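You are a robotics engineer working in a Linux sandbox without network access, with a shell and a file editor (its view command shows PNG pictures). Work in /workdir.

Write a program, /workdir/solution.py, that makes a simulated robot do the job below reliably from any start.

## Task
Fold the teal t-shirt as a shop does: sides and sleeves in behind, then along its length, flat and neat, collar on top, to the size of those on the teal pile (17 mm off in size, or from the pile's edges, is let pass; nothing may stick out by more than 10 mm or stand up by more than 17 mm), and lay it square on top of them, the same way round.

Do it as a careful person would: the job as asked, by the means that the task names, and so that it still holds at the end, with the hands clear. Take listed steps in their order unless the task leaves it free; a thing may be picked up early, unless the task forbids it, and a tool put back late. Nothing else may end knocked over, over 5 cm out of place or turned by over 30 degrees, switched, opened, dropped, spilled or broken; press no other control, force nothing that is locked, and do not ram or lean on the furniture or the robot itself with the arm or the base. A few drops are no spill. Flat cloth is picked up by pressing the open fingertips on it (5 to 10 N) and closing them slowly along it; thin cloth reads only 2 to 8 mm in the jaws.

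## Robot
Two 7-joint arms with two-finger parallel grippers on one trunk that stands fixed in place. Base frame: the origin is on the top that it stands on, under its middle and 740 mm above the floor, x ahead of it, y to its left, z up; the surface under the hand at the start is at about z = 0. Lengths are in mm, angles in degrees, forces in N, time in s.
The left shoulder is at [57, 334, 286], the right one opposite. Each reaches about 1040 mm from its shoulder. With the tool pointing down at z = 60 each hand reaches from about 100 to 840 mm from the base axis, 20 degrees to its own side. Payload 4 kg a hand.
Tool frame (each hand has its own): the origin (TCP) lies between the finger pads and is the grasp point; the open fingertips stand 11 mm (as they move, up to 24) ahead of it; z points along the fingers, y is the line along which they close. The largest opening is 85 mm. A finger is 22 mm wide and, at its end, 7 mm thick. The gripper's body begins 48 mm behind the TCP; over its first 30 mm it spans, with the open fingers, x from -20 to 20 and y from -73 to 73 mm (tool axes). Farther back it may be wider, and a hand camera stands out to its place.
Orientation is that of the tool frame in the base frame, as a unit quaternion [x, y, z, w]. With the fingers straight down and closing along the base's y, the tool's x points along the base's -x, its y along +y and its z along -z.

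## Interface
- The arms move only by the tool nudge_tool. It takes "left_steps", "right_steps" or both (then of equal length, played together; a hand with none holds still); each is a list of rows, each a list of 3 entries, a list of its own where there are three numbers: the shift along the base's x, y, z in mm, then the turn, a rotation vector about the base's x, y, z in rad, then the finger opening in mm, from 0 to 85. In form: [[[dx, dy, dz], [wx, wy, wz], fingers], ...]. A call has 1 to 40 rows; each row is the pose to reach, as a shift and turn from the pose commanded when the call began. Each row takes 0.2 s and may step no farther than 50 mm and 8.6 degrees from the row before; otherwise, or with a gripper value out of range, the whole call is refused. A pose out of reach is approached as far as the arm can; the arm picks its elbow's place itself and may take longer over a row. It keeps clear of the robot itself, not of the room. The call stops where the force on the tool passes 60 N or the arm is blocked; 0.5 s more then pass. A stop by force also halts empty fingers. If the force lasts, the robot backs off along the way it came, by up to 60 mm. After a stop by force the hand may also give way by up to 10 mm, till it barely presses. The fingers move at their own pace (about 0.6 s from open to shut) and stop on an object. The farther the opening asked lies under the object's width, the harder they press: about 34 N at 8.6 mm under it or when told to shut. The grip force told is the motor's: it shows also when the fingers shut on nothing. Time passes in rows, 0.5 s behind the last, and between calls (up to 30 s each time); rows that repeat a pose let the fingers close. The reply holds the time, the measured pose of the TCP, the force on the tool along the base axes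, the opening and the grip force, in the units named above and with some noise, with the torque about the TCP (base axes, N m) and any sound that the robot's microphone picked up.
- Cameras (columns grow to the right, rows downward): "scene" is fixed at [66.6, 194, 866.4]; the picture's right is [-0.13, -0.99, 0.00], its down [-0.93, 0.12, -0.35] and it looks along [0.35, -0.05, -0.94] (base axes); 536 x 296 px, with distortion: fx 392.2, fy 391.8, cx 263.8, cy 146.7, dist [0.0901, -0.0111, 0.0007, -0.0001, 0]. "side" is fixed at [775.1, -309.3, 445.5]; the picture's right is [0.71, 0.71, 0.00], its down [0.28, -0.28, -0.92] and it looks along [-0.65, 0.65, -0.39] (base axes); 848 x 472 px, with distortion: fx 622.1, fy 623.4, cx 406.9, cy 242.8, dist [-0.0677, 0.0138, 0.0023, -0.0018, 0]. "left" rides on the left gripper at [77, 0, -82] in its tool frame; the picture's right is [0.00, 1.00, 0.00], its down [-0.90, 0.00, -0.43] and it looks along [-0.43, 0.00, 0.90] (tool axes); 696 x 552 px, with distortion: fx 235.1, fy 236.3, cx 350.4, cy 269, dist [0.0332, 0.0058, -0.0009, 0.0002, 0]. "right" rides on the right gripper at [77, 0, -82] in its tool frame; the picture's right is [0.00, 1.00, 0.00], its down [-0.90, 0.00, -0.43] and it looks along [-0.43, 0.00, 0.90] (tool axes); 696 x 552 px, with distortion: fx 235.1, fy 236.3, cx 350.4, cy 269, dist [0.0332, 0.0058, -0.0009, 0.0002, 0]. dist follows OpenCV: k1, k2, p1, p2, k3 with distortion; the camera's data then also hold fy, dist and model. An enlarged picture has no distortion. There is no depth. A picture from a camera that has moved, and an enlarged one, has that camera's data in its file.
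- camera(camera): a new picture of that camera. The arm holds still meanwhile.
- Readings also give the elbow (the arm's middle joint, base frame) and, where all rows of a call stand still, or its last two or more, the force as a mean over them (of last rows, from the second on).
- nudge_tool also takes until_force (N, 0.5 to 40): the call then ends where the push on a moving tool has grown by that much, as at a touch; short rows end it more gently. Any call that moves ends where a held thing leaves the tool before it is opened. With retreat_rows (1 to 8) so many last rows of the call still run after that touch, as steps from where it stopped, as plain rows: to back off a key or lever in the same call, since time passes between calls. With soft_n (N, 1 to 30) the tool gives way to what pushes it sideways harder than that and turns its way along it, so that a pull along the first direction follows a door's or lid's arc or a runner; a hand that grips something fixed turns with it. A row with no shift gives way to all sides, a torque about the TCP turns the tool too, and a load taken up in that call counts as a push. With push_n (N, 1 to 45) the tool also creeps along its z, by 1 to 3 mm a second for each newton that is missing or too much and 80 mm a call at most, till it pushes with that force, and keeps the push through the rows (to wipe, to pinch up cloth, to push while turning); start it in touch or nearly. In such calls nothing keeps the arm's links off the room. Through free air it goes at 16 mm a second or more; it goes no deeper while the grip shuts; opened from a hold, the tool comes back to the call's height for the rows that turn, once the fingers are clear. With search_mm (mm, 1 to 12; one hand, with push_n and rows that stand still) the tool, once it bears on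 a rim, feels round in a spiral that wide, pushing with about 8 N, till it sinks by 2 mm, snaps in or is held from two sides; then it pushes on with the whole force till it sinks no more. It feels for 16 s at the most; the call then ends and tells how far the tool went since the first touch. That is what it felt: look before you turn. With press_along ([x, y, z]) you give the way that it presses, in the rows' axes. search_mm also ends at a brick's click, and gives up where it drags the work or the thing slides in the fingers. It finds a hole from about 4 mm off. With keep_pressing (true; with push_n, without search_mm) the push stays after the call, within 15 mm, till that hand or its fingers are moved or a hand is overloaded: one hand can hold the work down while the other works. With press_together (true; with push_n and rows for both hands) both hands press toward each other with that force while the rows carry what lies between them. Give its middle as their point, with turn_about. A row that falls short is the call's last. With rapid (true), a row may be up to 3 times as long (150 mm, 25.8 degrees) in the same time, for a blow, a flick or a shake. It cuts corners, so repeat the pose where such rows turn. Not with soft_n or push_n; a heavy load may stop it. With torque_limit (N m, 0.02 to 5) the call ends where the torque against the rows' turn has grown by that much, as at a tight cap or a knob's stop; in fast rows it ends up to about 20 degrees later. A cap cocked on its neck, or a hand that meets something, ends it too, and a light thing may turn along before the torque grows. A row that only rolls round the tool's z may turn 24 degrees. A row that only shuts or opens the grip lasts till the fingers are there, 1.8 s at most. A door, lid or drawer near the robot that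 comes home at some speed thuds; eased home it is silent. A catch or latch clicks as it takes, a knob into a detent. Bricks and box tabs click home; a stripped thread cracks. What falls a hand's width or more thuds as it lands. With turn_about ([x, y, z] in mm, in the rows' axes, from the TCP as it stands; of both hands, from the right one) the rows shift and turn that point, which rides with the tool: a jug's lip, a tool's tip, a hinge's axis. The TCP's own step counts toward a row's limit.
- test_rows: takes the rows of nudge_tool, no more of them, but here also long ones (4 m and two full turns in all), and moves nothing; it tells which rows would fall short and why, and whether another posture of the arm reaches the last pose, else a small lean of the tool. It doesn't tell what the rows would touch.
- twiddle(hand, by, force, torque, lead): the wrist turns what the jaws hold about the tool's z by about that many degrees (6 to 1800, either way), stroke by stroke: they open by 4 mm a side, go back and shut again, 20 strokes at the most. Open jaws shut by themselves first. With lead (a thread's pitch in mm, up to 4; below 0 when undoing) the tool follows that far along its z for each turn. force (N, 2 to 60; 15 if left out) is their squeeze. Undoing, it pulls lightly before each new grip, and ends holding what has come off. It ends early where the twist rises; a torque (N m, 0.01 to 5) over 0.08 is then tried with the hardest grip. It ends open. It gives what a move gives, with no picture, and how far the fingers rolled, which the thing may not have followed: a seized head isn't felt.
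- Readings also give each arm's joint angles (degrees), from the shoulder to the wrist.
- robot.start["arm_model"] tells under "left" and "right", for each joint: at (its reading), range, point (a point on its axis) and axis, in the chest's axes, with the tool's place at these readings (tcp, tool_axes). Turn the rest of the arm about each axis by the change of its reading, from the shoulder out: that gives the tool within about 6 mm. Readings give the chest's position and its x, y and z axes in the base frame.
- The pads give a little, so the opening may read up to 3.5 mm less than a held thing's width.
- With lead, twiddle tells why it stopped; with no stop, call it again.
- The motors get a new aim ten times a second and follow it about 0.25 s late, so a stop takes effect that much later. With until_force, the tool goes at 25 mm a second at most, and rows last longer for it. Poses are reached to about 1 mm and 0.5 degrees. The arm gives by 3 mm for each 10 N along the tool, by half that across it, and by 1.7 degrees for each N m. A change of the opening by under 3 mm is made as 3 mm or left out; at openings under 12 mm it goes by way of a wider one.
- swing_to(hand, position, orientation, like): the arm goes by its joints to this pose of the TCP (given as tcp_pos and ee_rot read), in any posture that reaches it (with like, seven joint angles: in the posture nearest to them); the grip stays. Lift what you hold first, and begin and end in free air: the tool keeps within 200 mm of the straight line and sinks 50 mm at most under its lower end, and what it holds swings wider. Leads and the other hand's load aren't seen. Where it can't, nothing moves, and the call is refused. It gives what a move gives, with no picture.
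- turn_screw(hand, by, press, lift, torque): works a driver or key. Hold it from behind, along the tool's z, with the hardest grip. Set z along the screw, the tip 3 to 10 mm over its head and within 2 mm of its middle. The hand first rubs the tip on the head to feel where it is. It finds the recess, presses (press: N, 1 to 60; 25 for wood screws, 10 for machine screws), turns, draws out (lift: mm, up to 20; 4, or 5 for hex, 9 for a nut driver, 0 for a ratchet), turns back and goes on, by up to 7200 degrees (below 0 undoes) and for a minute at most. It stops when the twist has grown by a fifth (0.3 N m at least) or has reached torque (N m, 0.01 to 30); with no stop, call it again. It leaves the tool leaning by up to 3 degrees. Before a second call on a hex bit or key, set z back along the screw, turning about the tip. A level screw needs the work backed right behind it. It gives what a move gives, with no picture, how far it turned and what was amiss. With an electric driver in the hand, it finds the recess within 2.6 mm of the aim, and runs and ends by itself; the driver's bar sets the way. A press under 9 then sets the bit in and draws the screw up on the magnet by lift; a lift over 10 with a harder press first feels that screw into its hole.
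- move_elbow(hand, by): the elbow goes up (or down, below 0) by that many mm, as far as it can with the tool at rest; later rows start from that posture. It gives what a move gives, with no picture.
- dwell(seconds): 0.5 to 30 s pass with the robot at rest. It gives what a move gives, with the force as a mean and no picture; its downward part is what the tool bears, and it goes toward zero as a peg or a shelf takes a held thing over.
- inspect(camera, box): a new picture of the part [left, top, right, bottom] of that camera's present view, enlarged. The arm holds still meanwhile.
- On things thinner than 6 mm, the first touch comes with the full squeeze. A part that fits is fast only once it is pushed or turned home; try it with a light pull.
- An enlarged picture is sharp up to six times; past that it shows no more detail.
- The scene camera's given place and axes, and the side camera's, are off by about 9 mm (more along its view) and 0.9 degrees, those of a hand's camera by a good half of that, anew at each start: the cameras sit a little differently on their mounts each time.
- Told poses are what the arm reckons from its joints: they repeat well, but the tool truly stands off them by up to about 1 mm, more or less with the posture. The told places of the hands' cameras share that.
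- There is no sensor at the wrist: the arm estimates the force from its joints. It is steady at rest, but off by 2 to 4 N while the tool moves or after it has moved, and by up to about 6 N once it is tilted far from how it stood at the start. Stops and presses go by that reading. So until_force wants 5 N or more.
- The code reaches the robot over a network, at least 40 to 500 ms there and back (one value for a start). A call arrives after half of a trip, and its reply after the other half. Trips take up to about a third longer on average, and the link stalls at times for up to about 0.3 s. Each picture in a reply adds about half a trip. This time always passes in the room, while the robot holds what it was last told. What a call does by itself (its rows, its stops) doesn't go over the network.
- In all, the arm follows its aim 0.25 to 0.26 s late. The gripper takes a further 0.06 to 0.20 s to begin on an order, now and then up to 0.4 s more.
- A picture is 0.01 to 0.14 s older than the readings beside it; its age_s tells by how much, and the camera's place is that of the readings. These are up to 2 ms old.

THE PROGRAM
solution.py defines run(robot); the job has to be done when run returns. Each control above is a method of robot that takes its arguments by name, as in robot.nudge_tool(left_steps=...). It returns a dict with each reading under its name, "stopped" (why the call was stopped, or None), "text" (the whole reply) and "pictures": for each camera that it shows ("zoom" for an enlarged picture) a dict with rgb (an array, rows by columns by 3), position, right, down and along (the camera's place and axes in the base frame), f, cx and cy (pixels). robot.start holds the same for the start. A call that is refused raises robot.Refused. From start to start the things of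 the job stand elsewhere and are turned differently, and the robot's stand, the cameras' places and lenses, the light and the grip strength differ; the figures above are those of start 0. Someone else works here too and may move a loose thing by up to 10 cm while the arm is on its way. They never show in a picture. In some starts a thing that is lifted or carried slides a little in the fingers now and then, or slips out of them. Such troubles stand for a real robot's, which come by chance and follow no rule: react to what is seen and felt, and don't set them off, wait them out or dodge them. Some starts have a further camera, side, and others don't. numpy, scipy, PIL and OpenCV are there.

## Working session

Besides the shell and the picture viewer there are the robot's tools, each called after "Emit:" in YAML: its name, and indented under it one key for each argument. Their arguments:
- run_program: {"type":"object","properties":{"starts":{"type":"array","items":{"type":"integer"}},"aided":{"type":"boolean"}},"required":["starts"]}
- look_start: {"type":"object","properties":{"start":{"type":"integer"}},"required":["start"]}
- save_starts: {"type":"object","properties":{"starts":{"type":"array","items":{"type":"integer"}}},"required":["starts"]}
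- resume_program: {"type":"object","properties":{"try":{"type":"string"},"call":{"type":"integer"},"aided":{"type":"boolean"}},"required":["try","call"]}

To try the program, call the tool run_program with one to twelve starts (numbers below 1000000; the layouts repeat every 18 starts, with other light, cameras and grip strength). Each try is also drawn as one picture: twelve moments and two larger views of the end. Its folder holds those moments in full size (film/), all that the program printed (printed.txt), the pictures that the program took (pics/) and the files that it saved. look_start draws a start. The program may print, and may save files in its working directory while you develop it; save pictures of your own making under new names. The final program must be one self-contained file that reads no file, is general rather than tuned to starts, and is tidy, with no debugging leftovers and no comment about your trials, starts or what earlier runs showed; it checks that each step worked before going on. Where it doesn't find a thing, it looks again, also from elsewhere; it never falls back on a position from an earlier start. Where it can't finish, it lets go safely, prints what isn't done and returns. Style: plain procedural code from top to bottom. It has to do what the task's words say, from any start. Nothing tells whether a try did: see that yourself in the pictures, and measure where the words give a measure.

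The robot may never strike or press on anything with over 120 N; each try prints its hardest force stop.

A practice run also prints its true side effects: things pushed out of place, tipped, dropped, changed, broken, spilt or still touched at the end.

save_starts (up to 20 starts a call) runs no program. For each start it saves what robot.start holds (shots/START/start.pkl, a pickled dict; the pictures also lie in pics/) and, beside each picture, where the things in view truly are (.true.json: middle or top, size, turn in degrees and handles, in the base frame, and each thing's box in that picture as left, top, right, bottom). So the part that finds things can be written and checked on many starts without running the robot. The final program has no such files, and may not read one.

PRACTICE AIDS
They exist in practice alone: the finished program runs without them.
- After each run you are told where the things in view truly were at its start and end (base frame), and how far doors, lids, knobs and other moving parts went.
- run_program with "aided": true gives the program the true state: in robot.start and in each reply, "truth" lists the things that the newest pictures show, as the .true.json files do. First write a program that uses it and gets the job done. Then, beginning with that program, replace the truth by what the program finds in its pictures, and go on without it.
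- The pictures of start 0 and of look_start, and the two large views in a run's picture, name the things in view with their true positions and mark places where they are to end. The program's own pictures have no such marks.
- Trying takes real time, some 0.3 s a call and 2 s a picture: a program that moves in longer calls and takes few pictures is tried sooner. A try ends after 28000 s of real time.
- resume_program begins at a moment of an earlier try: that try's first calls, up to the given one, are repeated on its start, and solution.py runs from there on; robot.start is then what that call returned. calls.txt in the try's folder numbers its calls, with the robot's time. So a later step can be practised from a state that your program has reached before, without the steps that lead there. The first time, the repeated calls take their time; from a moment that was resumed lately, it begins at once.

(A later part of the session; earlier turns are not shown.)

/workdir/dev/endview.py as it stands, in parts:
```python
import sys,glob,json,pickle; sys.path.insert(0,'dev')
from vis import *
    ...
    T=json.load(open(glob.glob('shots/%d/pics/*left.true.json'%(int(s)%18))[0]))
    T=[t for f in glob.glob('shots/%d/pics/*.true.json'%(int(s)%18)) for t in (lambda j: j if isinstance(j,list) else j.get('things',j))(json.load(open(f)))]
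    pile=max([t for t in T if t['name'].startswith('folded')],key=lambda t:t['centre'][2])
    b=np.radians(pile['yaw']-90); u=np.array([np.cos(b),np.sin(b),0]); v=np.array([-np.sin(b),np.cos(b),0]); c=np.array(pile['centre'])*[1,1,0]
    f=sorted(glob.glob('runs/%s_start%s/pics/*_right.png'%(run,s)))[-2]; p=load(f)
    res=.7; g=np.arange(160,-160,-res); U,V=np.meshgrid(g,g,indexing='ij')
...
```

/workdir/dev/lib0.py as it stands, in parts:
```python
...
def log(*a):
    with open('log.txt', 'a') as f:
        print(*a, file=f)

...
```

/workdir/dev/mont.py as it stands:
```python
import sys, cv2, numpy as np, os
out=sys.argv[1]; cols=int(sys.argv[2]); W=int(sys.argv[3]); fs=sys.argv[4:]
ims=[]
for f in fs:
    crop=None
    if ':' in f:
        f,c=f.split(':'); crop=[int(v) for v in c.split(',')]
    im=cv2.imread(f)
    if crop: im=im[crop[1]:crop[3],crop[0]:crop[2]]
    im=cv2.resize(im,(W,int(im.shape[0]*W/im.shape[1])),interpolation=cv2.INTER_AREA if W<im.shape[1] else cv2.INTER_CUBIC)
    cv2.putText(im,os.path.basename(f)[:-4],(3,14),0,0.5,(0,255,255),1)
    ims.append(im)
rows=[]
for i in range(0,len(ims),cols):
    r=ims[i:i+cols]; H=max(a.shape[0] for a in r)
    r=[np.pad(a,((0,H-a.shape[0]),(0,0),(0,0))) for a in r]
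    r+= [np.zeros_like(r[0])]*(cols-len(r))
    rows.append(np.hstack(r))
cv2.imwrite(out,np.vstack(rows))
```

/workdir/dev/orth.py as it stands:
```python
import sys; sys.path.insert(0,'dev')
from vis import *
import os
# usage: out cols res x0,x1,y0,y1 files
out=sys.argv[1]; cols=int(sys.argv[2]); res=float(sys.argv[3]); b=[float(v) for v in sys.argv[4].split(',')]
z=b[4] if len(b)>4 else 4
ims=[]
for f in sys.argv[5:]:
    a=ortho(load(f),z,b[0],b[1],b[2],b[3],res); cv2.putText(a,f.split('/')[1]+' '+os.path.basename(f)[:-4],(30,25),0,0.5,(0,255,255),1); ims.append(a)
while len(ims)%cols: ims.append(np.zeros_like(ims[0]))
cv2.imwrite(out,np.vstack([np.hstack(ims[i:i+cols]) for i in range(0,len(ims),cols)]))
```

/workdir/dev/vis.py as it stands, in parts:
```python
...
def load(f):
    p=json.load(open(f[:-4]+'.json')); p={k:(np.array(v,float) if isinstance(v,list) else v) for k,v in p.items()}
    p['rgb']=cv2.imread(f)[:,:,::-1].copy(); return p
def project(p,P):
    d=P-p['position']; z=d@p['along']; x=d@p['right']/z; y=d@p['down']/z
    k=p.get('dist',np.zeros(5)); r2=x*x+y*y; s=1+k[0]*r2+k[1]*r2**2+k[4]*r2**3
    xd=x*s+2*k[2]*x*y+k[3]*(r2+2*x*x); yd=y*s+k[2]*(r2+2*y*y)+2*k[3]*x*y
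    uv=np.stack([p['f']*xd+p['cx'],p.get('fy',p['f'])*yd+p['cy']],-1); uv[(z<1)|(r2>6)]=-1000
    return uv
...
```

```bash
cd /workdir; sed -i 's/\[-2\]; p=load/[int(os.environ.get("IDX",-2))]; p=load/; s/^import sys,glob/import os,sys,glob/' dev/endview.py; python3 dev/endview.py /tmp/a.png 008 180 181 182 183 184 185 186 187 188 189 191; for s in 180 181 182 183 184 185 186 187 188 189 191; do echo $s $(grep GRIP runs/008_start$s/log.txt) $(grep -c TEXT runs/008_start$s/log.txt); grep -E "LOOK|END" runs/008_start$s/log.txt | tail -2; done
```

```text
180 GRIP 4.1 4.1 GRIP 5.2 4.4 GRIP 7.0 6.3 0
LOOK [[5, -13, 2], [-2, 23, 2], [-345, -52, 6], [-331, 39, 10], [-423, 5, 2]] 25.0 0.5 622
END [[-92, -23, 56], [-92, 52, 49], [-67, 11, 47], [-53, -4, 48], [-92, -3, 53]] [[-66, -110, 29], [114, -83, 64], [106, 88, 57], [-68, 120, 57]] 75.0 0.3 960
181 GRIP 4.3 4.9 GRIP 4.3 3.5 GRIP 7.3 6.8 0
LOOK [[0, -14, 2], [-4, 24, 1], [-342, -55, 6], [-337, 75, 1], [-427, -4, 2]] 24.0 0.49 637
END [[-93, -46, 53], [-78, 45, 52], [-41, -40, 54], [-36, 52, 51], [-94, -2, 48]] [[117, -72, 59], [117, 88, 61], [-81, 102, 59], [-79, -99, 48]] 82.0 0.27 993
182 GRIP 3.1 4.3 GRIP 4.3 4.8 GRIP 7.2 7.6 0
LOOK [[3, -34, 2], [-5, 24, 1], [-353, -52, 6], [-332, 28, 1], [-427, -1, 2]] 23.0 0.51 528
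END [[-97, -44, 46], [-79, 55, 52], [-46, -32, 53], [-34, 16, 46], [-98, 8, 45]] [[108, -81, 61], [118, 83, 60], [-82, 104, 58], [-87, -88, 52]] 78.0 0.28 874
183 GRIP 4.0 4.8 GRIP 4.8 4.4 GRIP 7.2 7.2 0
LOOK [[7, -25, 2], [-4, 21, 2], [-338, -60, 5], [-333, 81, 1], [-426, 3, 2]] 23.0 0.48 511
END [[-101, -38, 49], [-90, 40, 46], [-57, -30, 57], [-25, 51, 53], [-91, -1, 47]] [[-94, -70, 59], [111, -72, 60], [116, 81, 62], [-87, 100, 64]] 78.0 0.27 836
184 GRIP 4.1 4.3 GRIP 4.1 3.6 GRIP 6.9 6.4 0
LOOK [[4, -7, 2], [-3, 23, 1], [-351, -53, 5], [-337, 41, 1], [-426, -9, 2]] 22.0 0.49 652
END [[-108, -66, 57], [-80, 100, 48], [-62, 41, 49], [-41, 38, 46], [-89, 10, 50]] [[112, -66, 64], [123, 93, 54], [-66, 123, 36], [-94, -96, 50]] 77.0 0.3 976
185 GRIP 3.7 4.1 GRIP 4.8 4.1 GRIP 6.3 8.1 0
LOOK [[4, -45, 2], [3, 33, 2], [-328, -70, 8], [-333, 69, 1], [-426, 5, 2]] 22.0 0.51 582
END [[-90, -91, 56], [-94, 51, 53], [-36, -54, 61], [-38, 15, 47], [-96, -2, 47]] [[114, -86, 59], [107, 82, 62], [-86, 97, 51], [-79, -109, 30]] 74.0 0.28 974
186 GRIP 4.4 3.7 GRIP 3.7 5.1 GRIP 7.1 6.8 1
LOOK [[3, -12, 2], [0, 19, 1], [-342, -53, 5], [-335, 34, 1], [-423, -15, 2]] 28.0 0.47 625
END [[-108, -45, 54], [-90, 58, 51], [-37, -36, 56], [-40, 26, 48], [-98, 6, 51]] [[-90, -89, 51], [109, -66, 64], [107, 94, 57], [-87, 105, 66]] 78.0 0.27 945
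187 GRIP 3.5 4.4 GRIP 4.0 3.5 GRIP 4.8 5.9 0
LOOK [[1, -32, 2], [-7, 20, 2], [-347, -60, 5], [-326, 69, 1], [-431, -1, 2]] 24.0 0.48 524
END [[-90, -51, 46], [-82, 45, 52], [-65, -17, 48], [-42, 30, 48], [-97, -11, 45]] [[109, -79, 61], [111, 80, 61], [-90, 94, 56], [-78, -101, 42]] 76.0 0.28 809
188 GRIP 3.6 4.1 GRIP 4.1 4.8 GRIP 2.9 4.3 0
LOOK [[2, -28, 2], [-6, 18, 1], [-346, -59, 5], [-335, 80, 1], [-429, -1, 2]] 22.0 0.5 579
END [[-101, -69, 46], [-99, 79, 50], [-87, 1, 48], [-57, 27, 47], [-108, -23, 44]] [[108, -74, 63], [95, 83, 63], [-94, 113, 60], [-77, -118, 45]] 79.0 0.3 1079
189 GRIP 3.1 4.5 GRIP 4.5 4.5 GRIP 7.3 8.4 0
LOOK [[7, -28, 2], [-3, 20, 1], [-350, -54, 5], [-331, 1, 1], [-422, -11, 2]] 23.0 0.5 577
END [[-98, -18, 47], [-79, 29, 61], [-26, -42, 57], [-18, 26, 51], [-89, 2, 53]] [[-90, -74, 49], [108, -74, 64], [114, 95, 64], [-83, 98, 54]] 75.0 0.26 988
191 GRIP 4.0 3.5 GRIP 4.0 4.5 GRIP 6.7 7.2 0
LOOK [[0, -40, 2], [2, 1, 2], [-334, -65, 6], [-325, -61, 7], [-422, 6, 2]] 26.0 0.52 555
END [[-91, -89, 51], [-95, 30, 52], [-40, -44, 53], [-9, -56, 71], [-92, 7, 51]] [[-81, -110, 26], [114, -96, 62], [114, 74, 63], [-81, 87, 43]] 81.0 0.28 947
```

View /tmp/a.png

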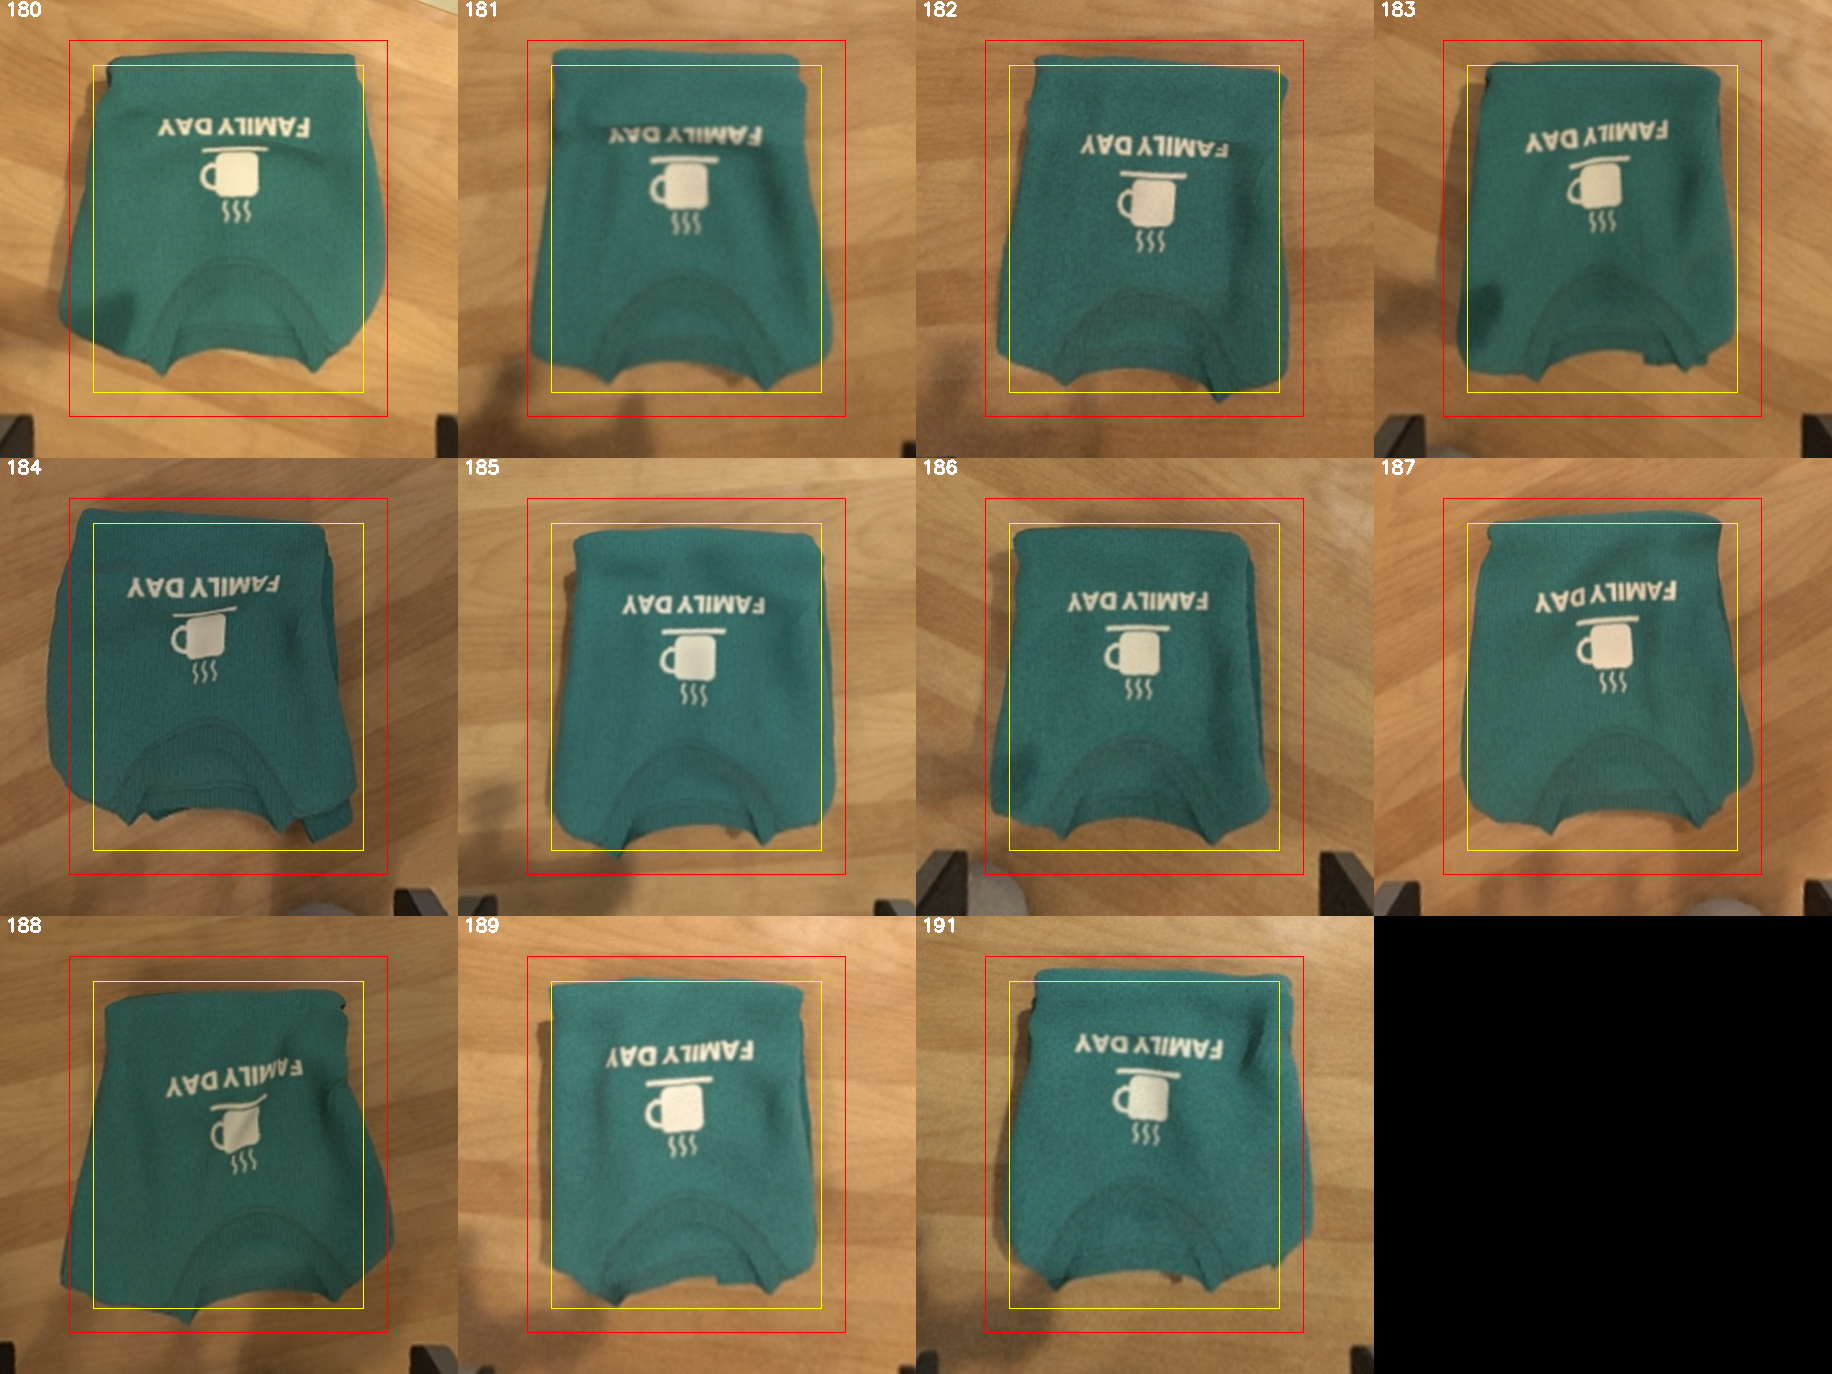

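```bash
cd /workdir; cat > dev/hmap.py <<'E'
import os,sys,glob,json,pickle; sys.path.insert(0,'dev')
from vis import *
out=sys.argv[1]; run=sys.argv[2]; ims=[]
for s in sys.argv[3:]:
    T=[t for f in glob.glob('shots/%d/pics/*.true.json'%(int(s)%18)) for t in json.load(open(f))['things']]
    pile=max([t for t in T if t['name'].startswith('folded')],key=lambda t:t['centre'][2])
    b=np.radians(pile['yaw']-90); u=np.array([np.cos(b),np.sin(b),0]); v=np.array([-np.sin(b),np.cos(b),0]); c=np.array(pile['centre'])*[1,1,0]
    ps=[load(f) for f in sorted(glob.glob('runs/%s_start%s/pics/*_right.png'%(run,s)))[-4:]]
    res=.7; g=np.arange(160,-160,-res); U,V=np.meshgrid(g,g,indexing='ij')
    zs=np.arange(36,92,1.5); cost=[]
    for z in zs:
        P=c+U[...,None]*u+V[...,None]*v+[0,0,z]; I=[]
        for p in ps:
            uv=project(p,P).astype(np.float32); im=cv2.remap(p['rgb'].astype(np.float32).sum(2),uv[...,0],uv[...,1],cv2.INTER_LINEAR)
            im=np.log(im+10); im=cv2.GaussianBlur(im,(0,0),.8)-cv2.GaussianBlur(im,(0,0),3); im/=np.sqrt(cv2.GaussianBlur(im*im,(0,0),6))+1e-4; I.append(im)
        cost.append(cv2.GaussianBlur(I[0]*I[1]+.5*I[1]*I[3]+.5*I[0]*I[3],(0,0),7))
    cost=np.array(cost); H=zs[cost.argmax(0)]; conf=cost.max(0)
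    im=cv2.applyColorMap(np.clip((H-42)/42*255,0,255).astype(np.uint8),cv2.COLORMAP_TURBO); im[conf<.25]=0
    px=lambda a,b:(int((160-b)/res),int((160-a)/res))
    cv2.rectangle(im,px(114.5,94.5),px(-114.5,-94.5),(255,255,255),1)
    for a in range(-80,101,30):
        for b in (-70,-35,0,35,70):
            x,y=px(a,b); cv2.putText(im,'%d'%H[y,x],(x-8,y+4),0,.4,(0,0,0),1)
    cv2.putText(im,s,(5,15),0,.6,(255,255,255),2); ims.append(im)
while len(ims)%4: ims.append(np.zeros_like(ims[0]))
cv2.imwrite(out,np.vstack([np.hstack(ims[i:i+4]) for i in range(0,len(ims),4)]))
E
time python3 dev/hmap.py /tmp/a.png 008 180 181 182 183 185 186 187 189; python3 dev/mont.py /tmp/b.png 4 480 $(for s in 180 181 182 183 185 186 187 189; do ls runs/008_start$s/pics/*_right.png | tail -4 | head -1; done | sed 's/$/:60,60,640,460/')
```

```text
real	0m50.382s
user	0m46.356s
sys	0m5.354s
```

View /tmp/a.png

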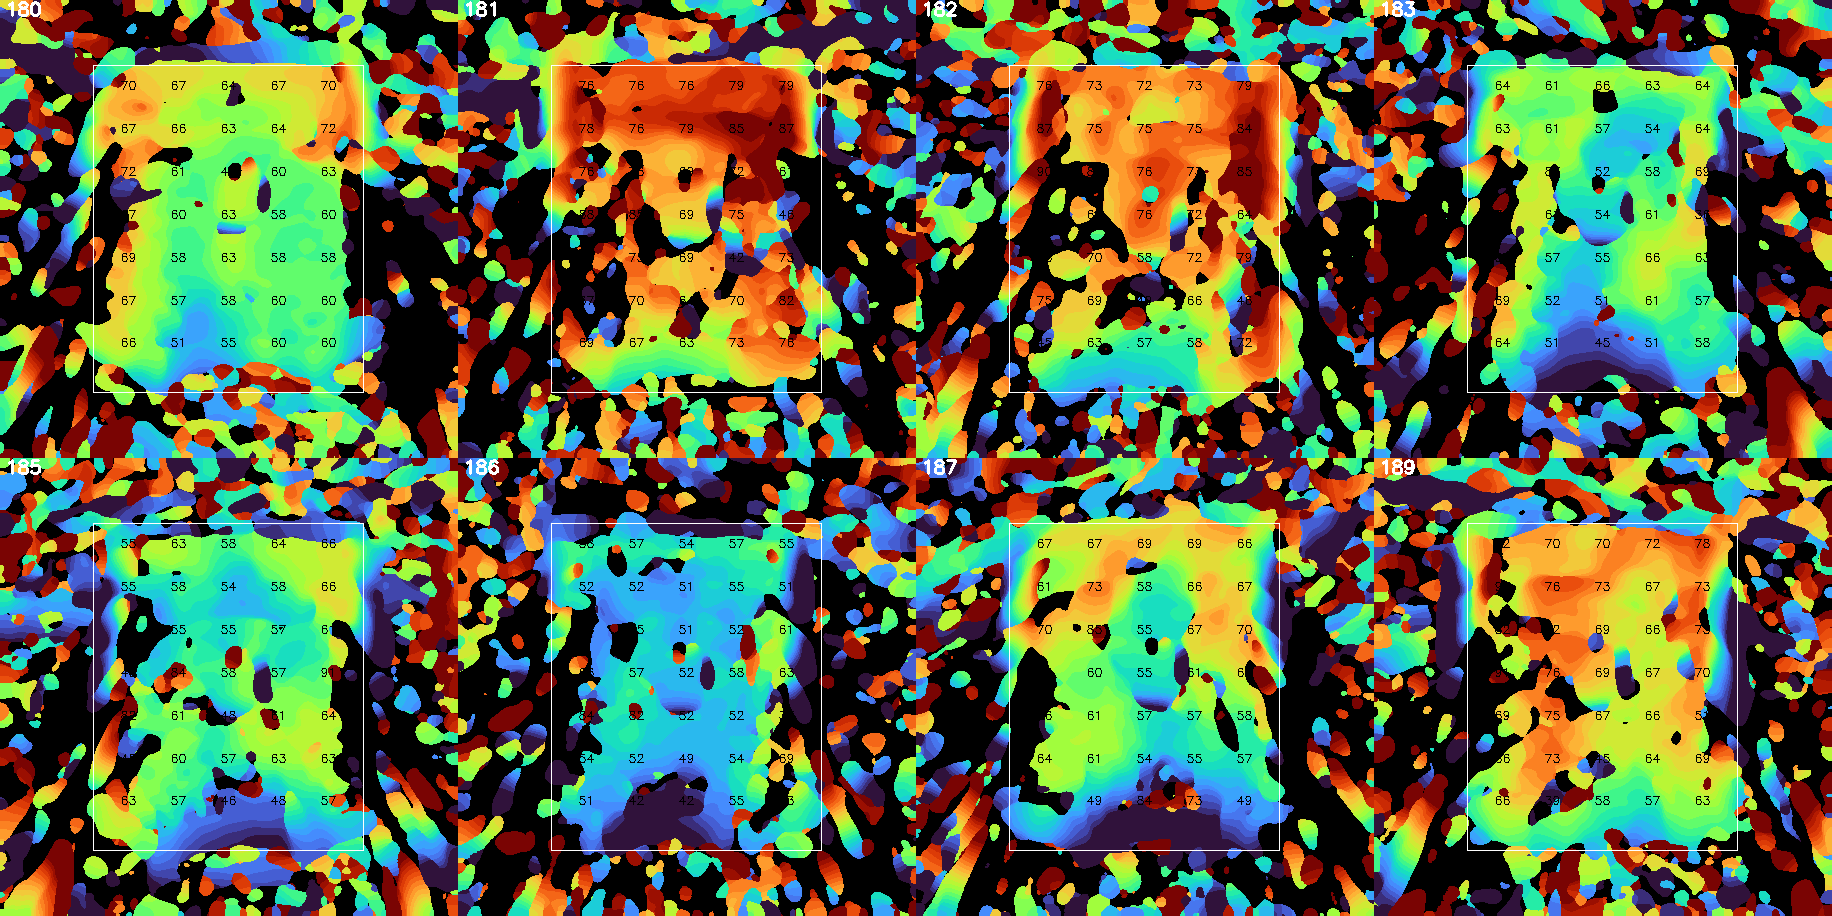

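```bash
cd /workdir; ls runs/008_start183/pics | grep png | tr '\n' ' '; python3 dev/mont.py /tmp/b.png 4 480 $(ls runs/008_start183/pics/*.png | grep -v 000_ | head -16); head -8 runs/008_start183/log.txt; cat runs/008_start183/pics/003_left.json
```

```text
000_left.png 000_right.png 000_scene.png 000_side.png 005_left.png 006_right.png 008_left.png 009_right.png 012_left.png 013_right.png 015_right.png 019_left.png 020_right.png 029_left.png 032_left.png 033_right.png 043_left.png 045_left.png 046_right.png 052_side.png 053_right.png 060_right.png 062_right.png 065_right.png 066_scene.png 068_right.png {'gap': 44, 'taut': 12, 'd1': 20, 'd2': 14, 'Hh': 90, 'Hs': 90, 'g3': 62, 'F3': 9, 'half': 68, 't3': 4, 'U': (25, 12), 'dU': 20, 'slack': 0, 'step': 36, 's3': 36}
[20.9, 14.4, -17.7, 75.3, 4.2, 91.2, -38.1] [-28.7, 5.7, -31.4, 93.5, 2.8, 81.7, -2.8]
t=20.2 | l 370,60,393.7 Fz1.3 gap 85.2/0 | r 370,-380,304.3 Fz0.5 gap 85.2/0  
t=23.3 | l 480,200,274.0 Fz0.2 gap 85.2/0 | r 450,-250,243.7 Fz0.6 gap 85.2/0  
t=26.5 | l 450,349,324.8 Fz1.6 gap 85.2/0 | r 400,-1,364.2 Fz0.9 gap 85.2/0  
[-10.2, 11.6, -8.7, 90.3, 1.5, 78.2, 1.4] [17.5, 28.9, -48.1, 66.9, 21.2, 92.7, -60.9]
t=29.2 | l 480,200,253.7 Fz-0.6 gap 85.2/0 | r 299,-120,224.1 Fz0.1 gap 85.2/0  
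t=32.1 | l 596,-60,95.0 Fz0.7 gap 44.4/0 | r 212,-52,93.7 Fz-0.6 gap 44.4/0  cat: runs/008_start183/pics/003_left.json: No such file or directory
```

View /tmp/b.png

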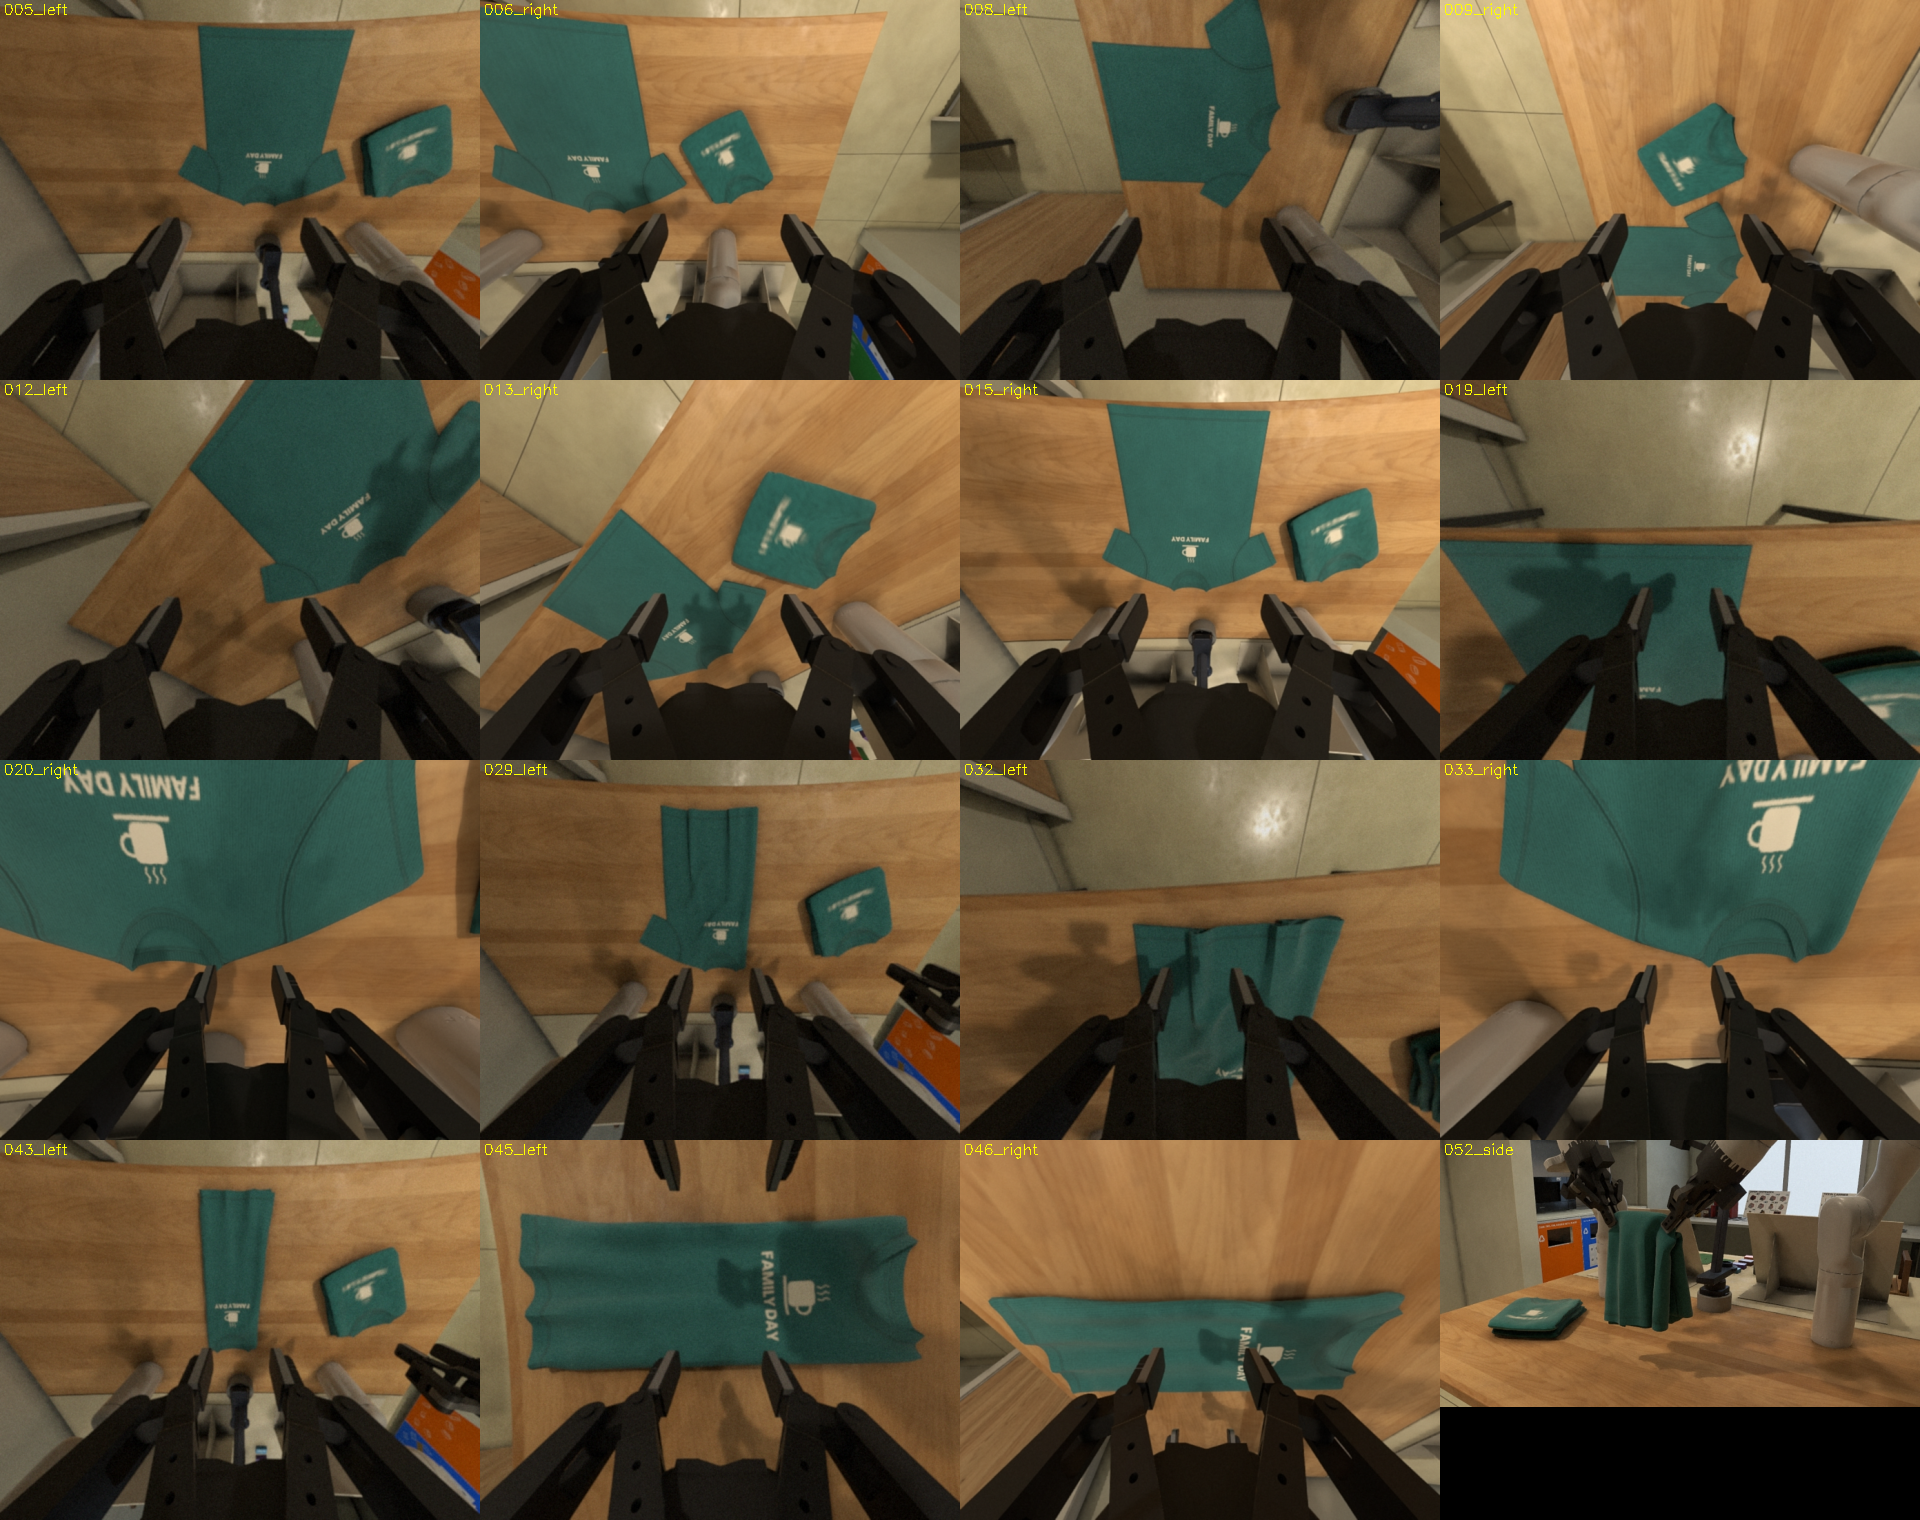

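```bash
cd /workdir; for s in 180 181 182 183 184 185 186 187 188 189 191; do echo $s $(grep -E "LOOK" runs/008_start$s/log.txt | head -1); done; for s in 0 1 2 4 5 7 8 9 11 12 13 17; do echo $s $(grep -E "LOOK" runs/007_start$s/log.txt | head -1); done; python3 dev/orth.py /tmp/c.png 6 1.4 80,660,-130,320 $(for s in 180 181 182 183 184 185 186 187 188 189 191; do ls runs/008_start$s/pics/*_left.png | tail -4 | head -1; done); python3 dev/orth.py /tmp/d.png 6 1.4 80,660,-130,320 $(for s in 180 181 182 183 184 185 186 187 188 189 191; do ls runs/008_start$s/pics/*_left.png | tail -2 | head -1; done); python3 dev/mont.py /tmp/b.png 1 1920 /tmp/c.png /tmp/d.png; cat runs/008_start183/pics/005_left.json
```

```text
180 LOOK [[3, -19, 2], [-2, 156, 2], [-349, 245, 6], [-335, 57, 1], [-428, -9, 2]] 23.0 0.76 365
181 LOOK [[1, -21, 2], [-6, 165, 2], [-358, 239, 2], [-340, 55, 1], [-430, -14, 2]] 20.0 0.77 374
182 LOOK [[4, -24, 2], [-5, 168, 2], [-356, 236, 4], [-330, 22, 1], [-425, -7, 2]] 22.0 0.76 295
183 LOOK [[2, -22, 2], [3, 138, 2], [-342, 245, 4], [-336, 61, 1], [-426, -7, 2]] 22.0 0.75 276
184 LOOK [[0, -19, 2], [-11, 169, 2], [-365, 232, 4], [-343, 31, 1], [-428, -10, 2]] 22.0 0.76 346
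185 LOOK [[5, -43, 2], [-4, 167, 2], [-352, 248, 2], [-328, 71, 1], [-429, -6, 2]] 21.0 0.77 318
186 LOOK [[1, -20, 2], [-8, 171, 2], [-360, 240, 2], [-339, 23, 1], [-428, -7, 2]] 20.0 0.76 325
187 LOOK [[-2, -21, 2], [-6, 165, 2], [-353, 244, 5], [-332, 50, 1], [-430, -6, 2]] 20.0 0.76 301
188 LOOK [[2, -22, 2], [-3, 166, 2], [-351, 241, 4], [-335, 57, 2], [-424, -10, 2]] 19.0 0.77 328
189 LOOK [[4, -25, 2], [-8, 167, 10], [-361, 231, 3], [-330, -6, 1], [-424, -10, 2]] 24.0 0.76 311
191 LOOK [[-1, -14, 2], [0, 156, 2], [-342, 245, 1], [-336, 75, 2], [-430, -6, 2]] 22.0 0.75 299
0 LOOK [[-7, -43, 2], [-3, 159, 2], [-347, 250, 4], [-345, 29, 8], [-435, -1, 2]] 21.0 0.8 237
1 LOOK [[0, -42, 2], [-10, 169, 2], [-360, 239, 3], [-334, 34, 1], [-429, -11, 2]] 18.0 0.79 224
2 LOOK [[-4, -41, 2], [-13, 172, 4], [-365, 240, 3], [-345, 35, 1], [-435, -6, 2]] 20.0 0.8 195
4 LOOK [[-2, -44, 2], [-18, 170, 12], [-370, 233, 3], [-344, -1, 1], [-434, -11, 11]] 25.0 0.79 218
5 LOOK [[-1, -43, 2], [-7, 170, 3], [-354, 250, 3], [-343, 44, 2], [-433, -6, 2]] 19.0 0.81 216
7 LOOK [[-5, -44, 2], [-9, 165, 2], [-353, 245, 6], [-340, 19, 1], [-434, -7, 2]] 19.0 0.8 237
8 LOOK [[2, -43, 2], [-7, 166, 2], [-355, 243, 4], [-340, -31, 1], [-432, -9, 5]] 20.0 0.8 226
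9 LOOK [[-9, -32, 2], [-9, 162, 2], [-363, 227, 2], [-343, 36, 1], [-431, -2, 2]] 27.0 0.76 235
11 LOOK [[2, -58, 2], [2, 155, 2], [-344, 249, 2], [-337, 42, 1], [-430, -4, 2]] 21.0 0.8 201
12 LOOK [[-3, -38, 2], [-3, 165, 2], [-350, 251, 2], [-344, 48, 1], [-434, -3, 2]] 23.0 0.8 219
13 LOOK [[5, -41, 2], [0, 167, 2], [-348, 242, 7], [-328, 41, 1], [-420, -13, 2]] 20.0 0.79 243
17 LOOK [[0, -41, 2], [-19, 167, 11], [-372, 227, 2], [-341, 28, 1], [-432, -13, 2]] 22.0 0.78 206
{"position": [478.2, 100.7, 471.1], "right": [0.0022, -1.0, 0.001], "down": [-0.9006, -0.0015, 0.4346], "along": [-0.4346, -0.0019, -0.9006], "f": 235.1, "cx": 350.4, "cy": 269.0, "fy": 236.3, "dist": [0.0332, 0.0058, -0.0009, 0.0002, 0], "model": "radial", "age_s": 0.026}
```

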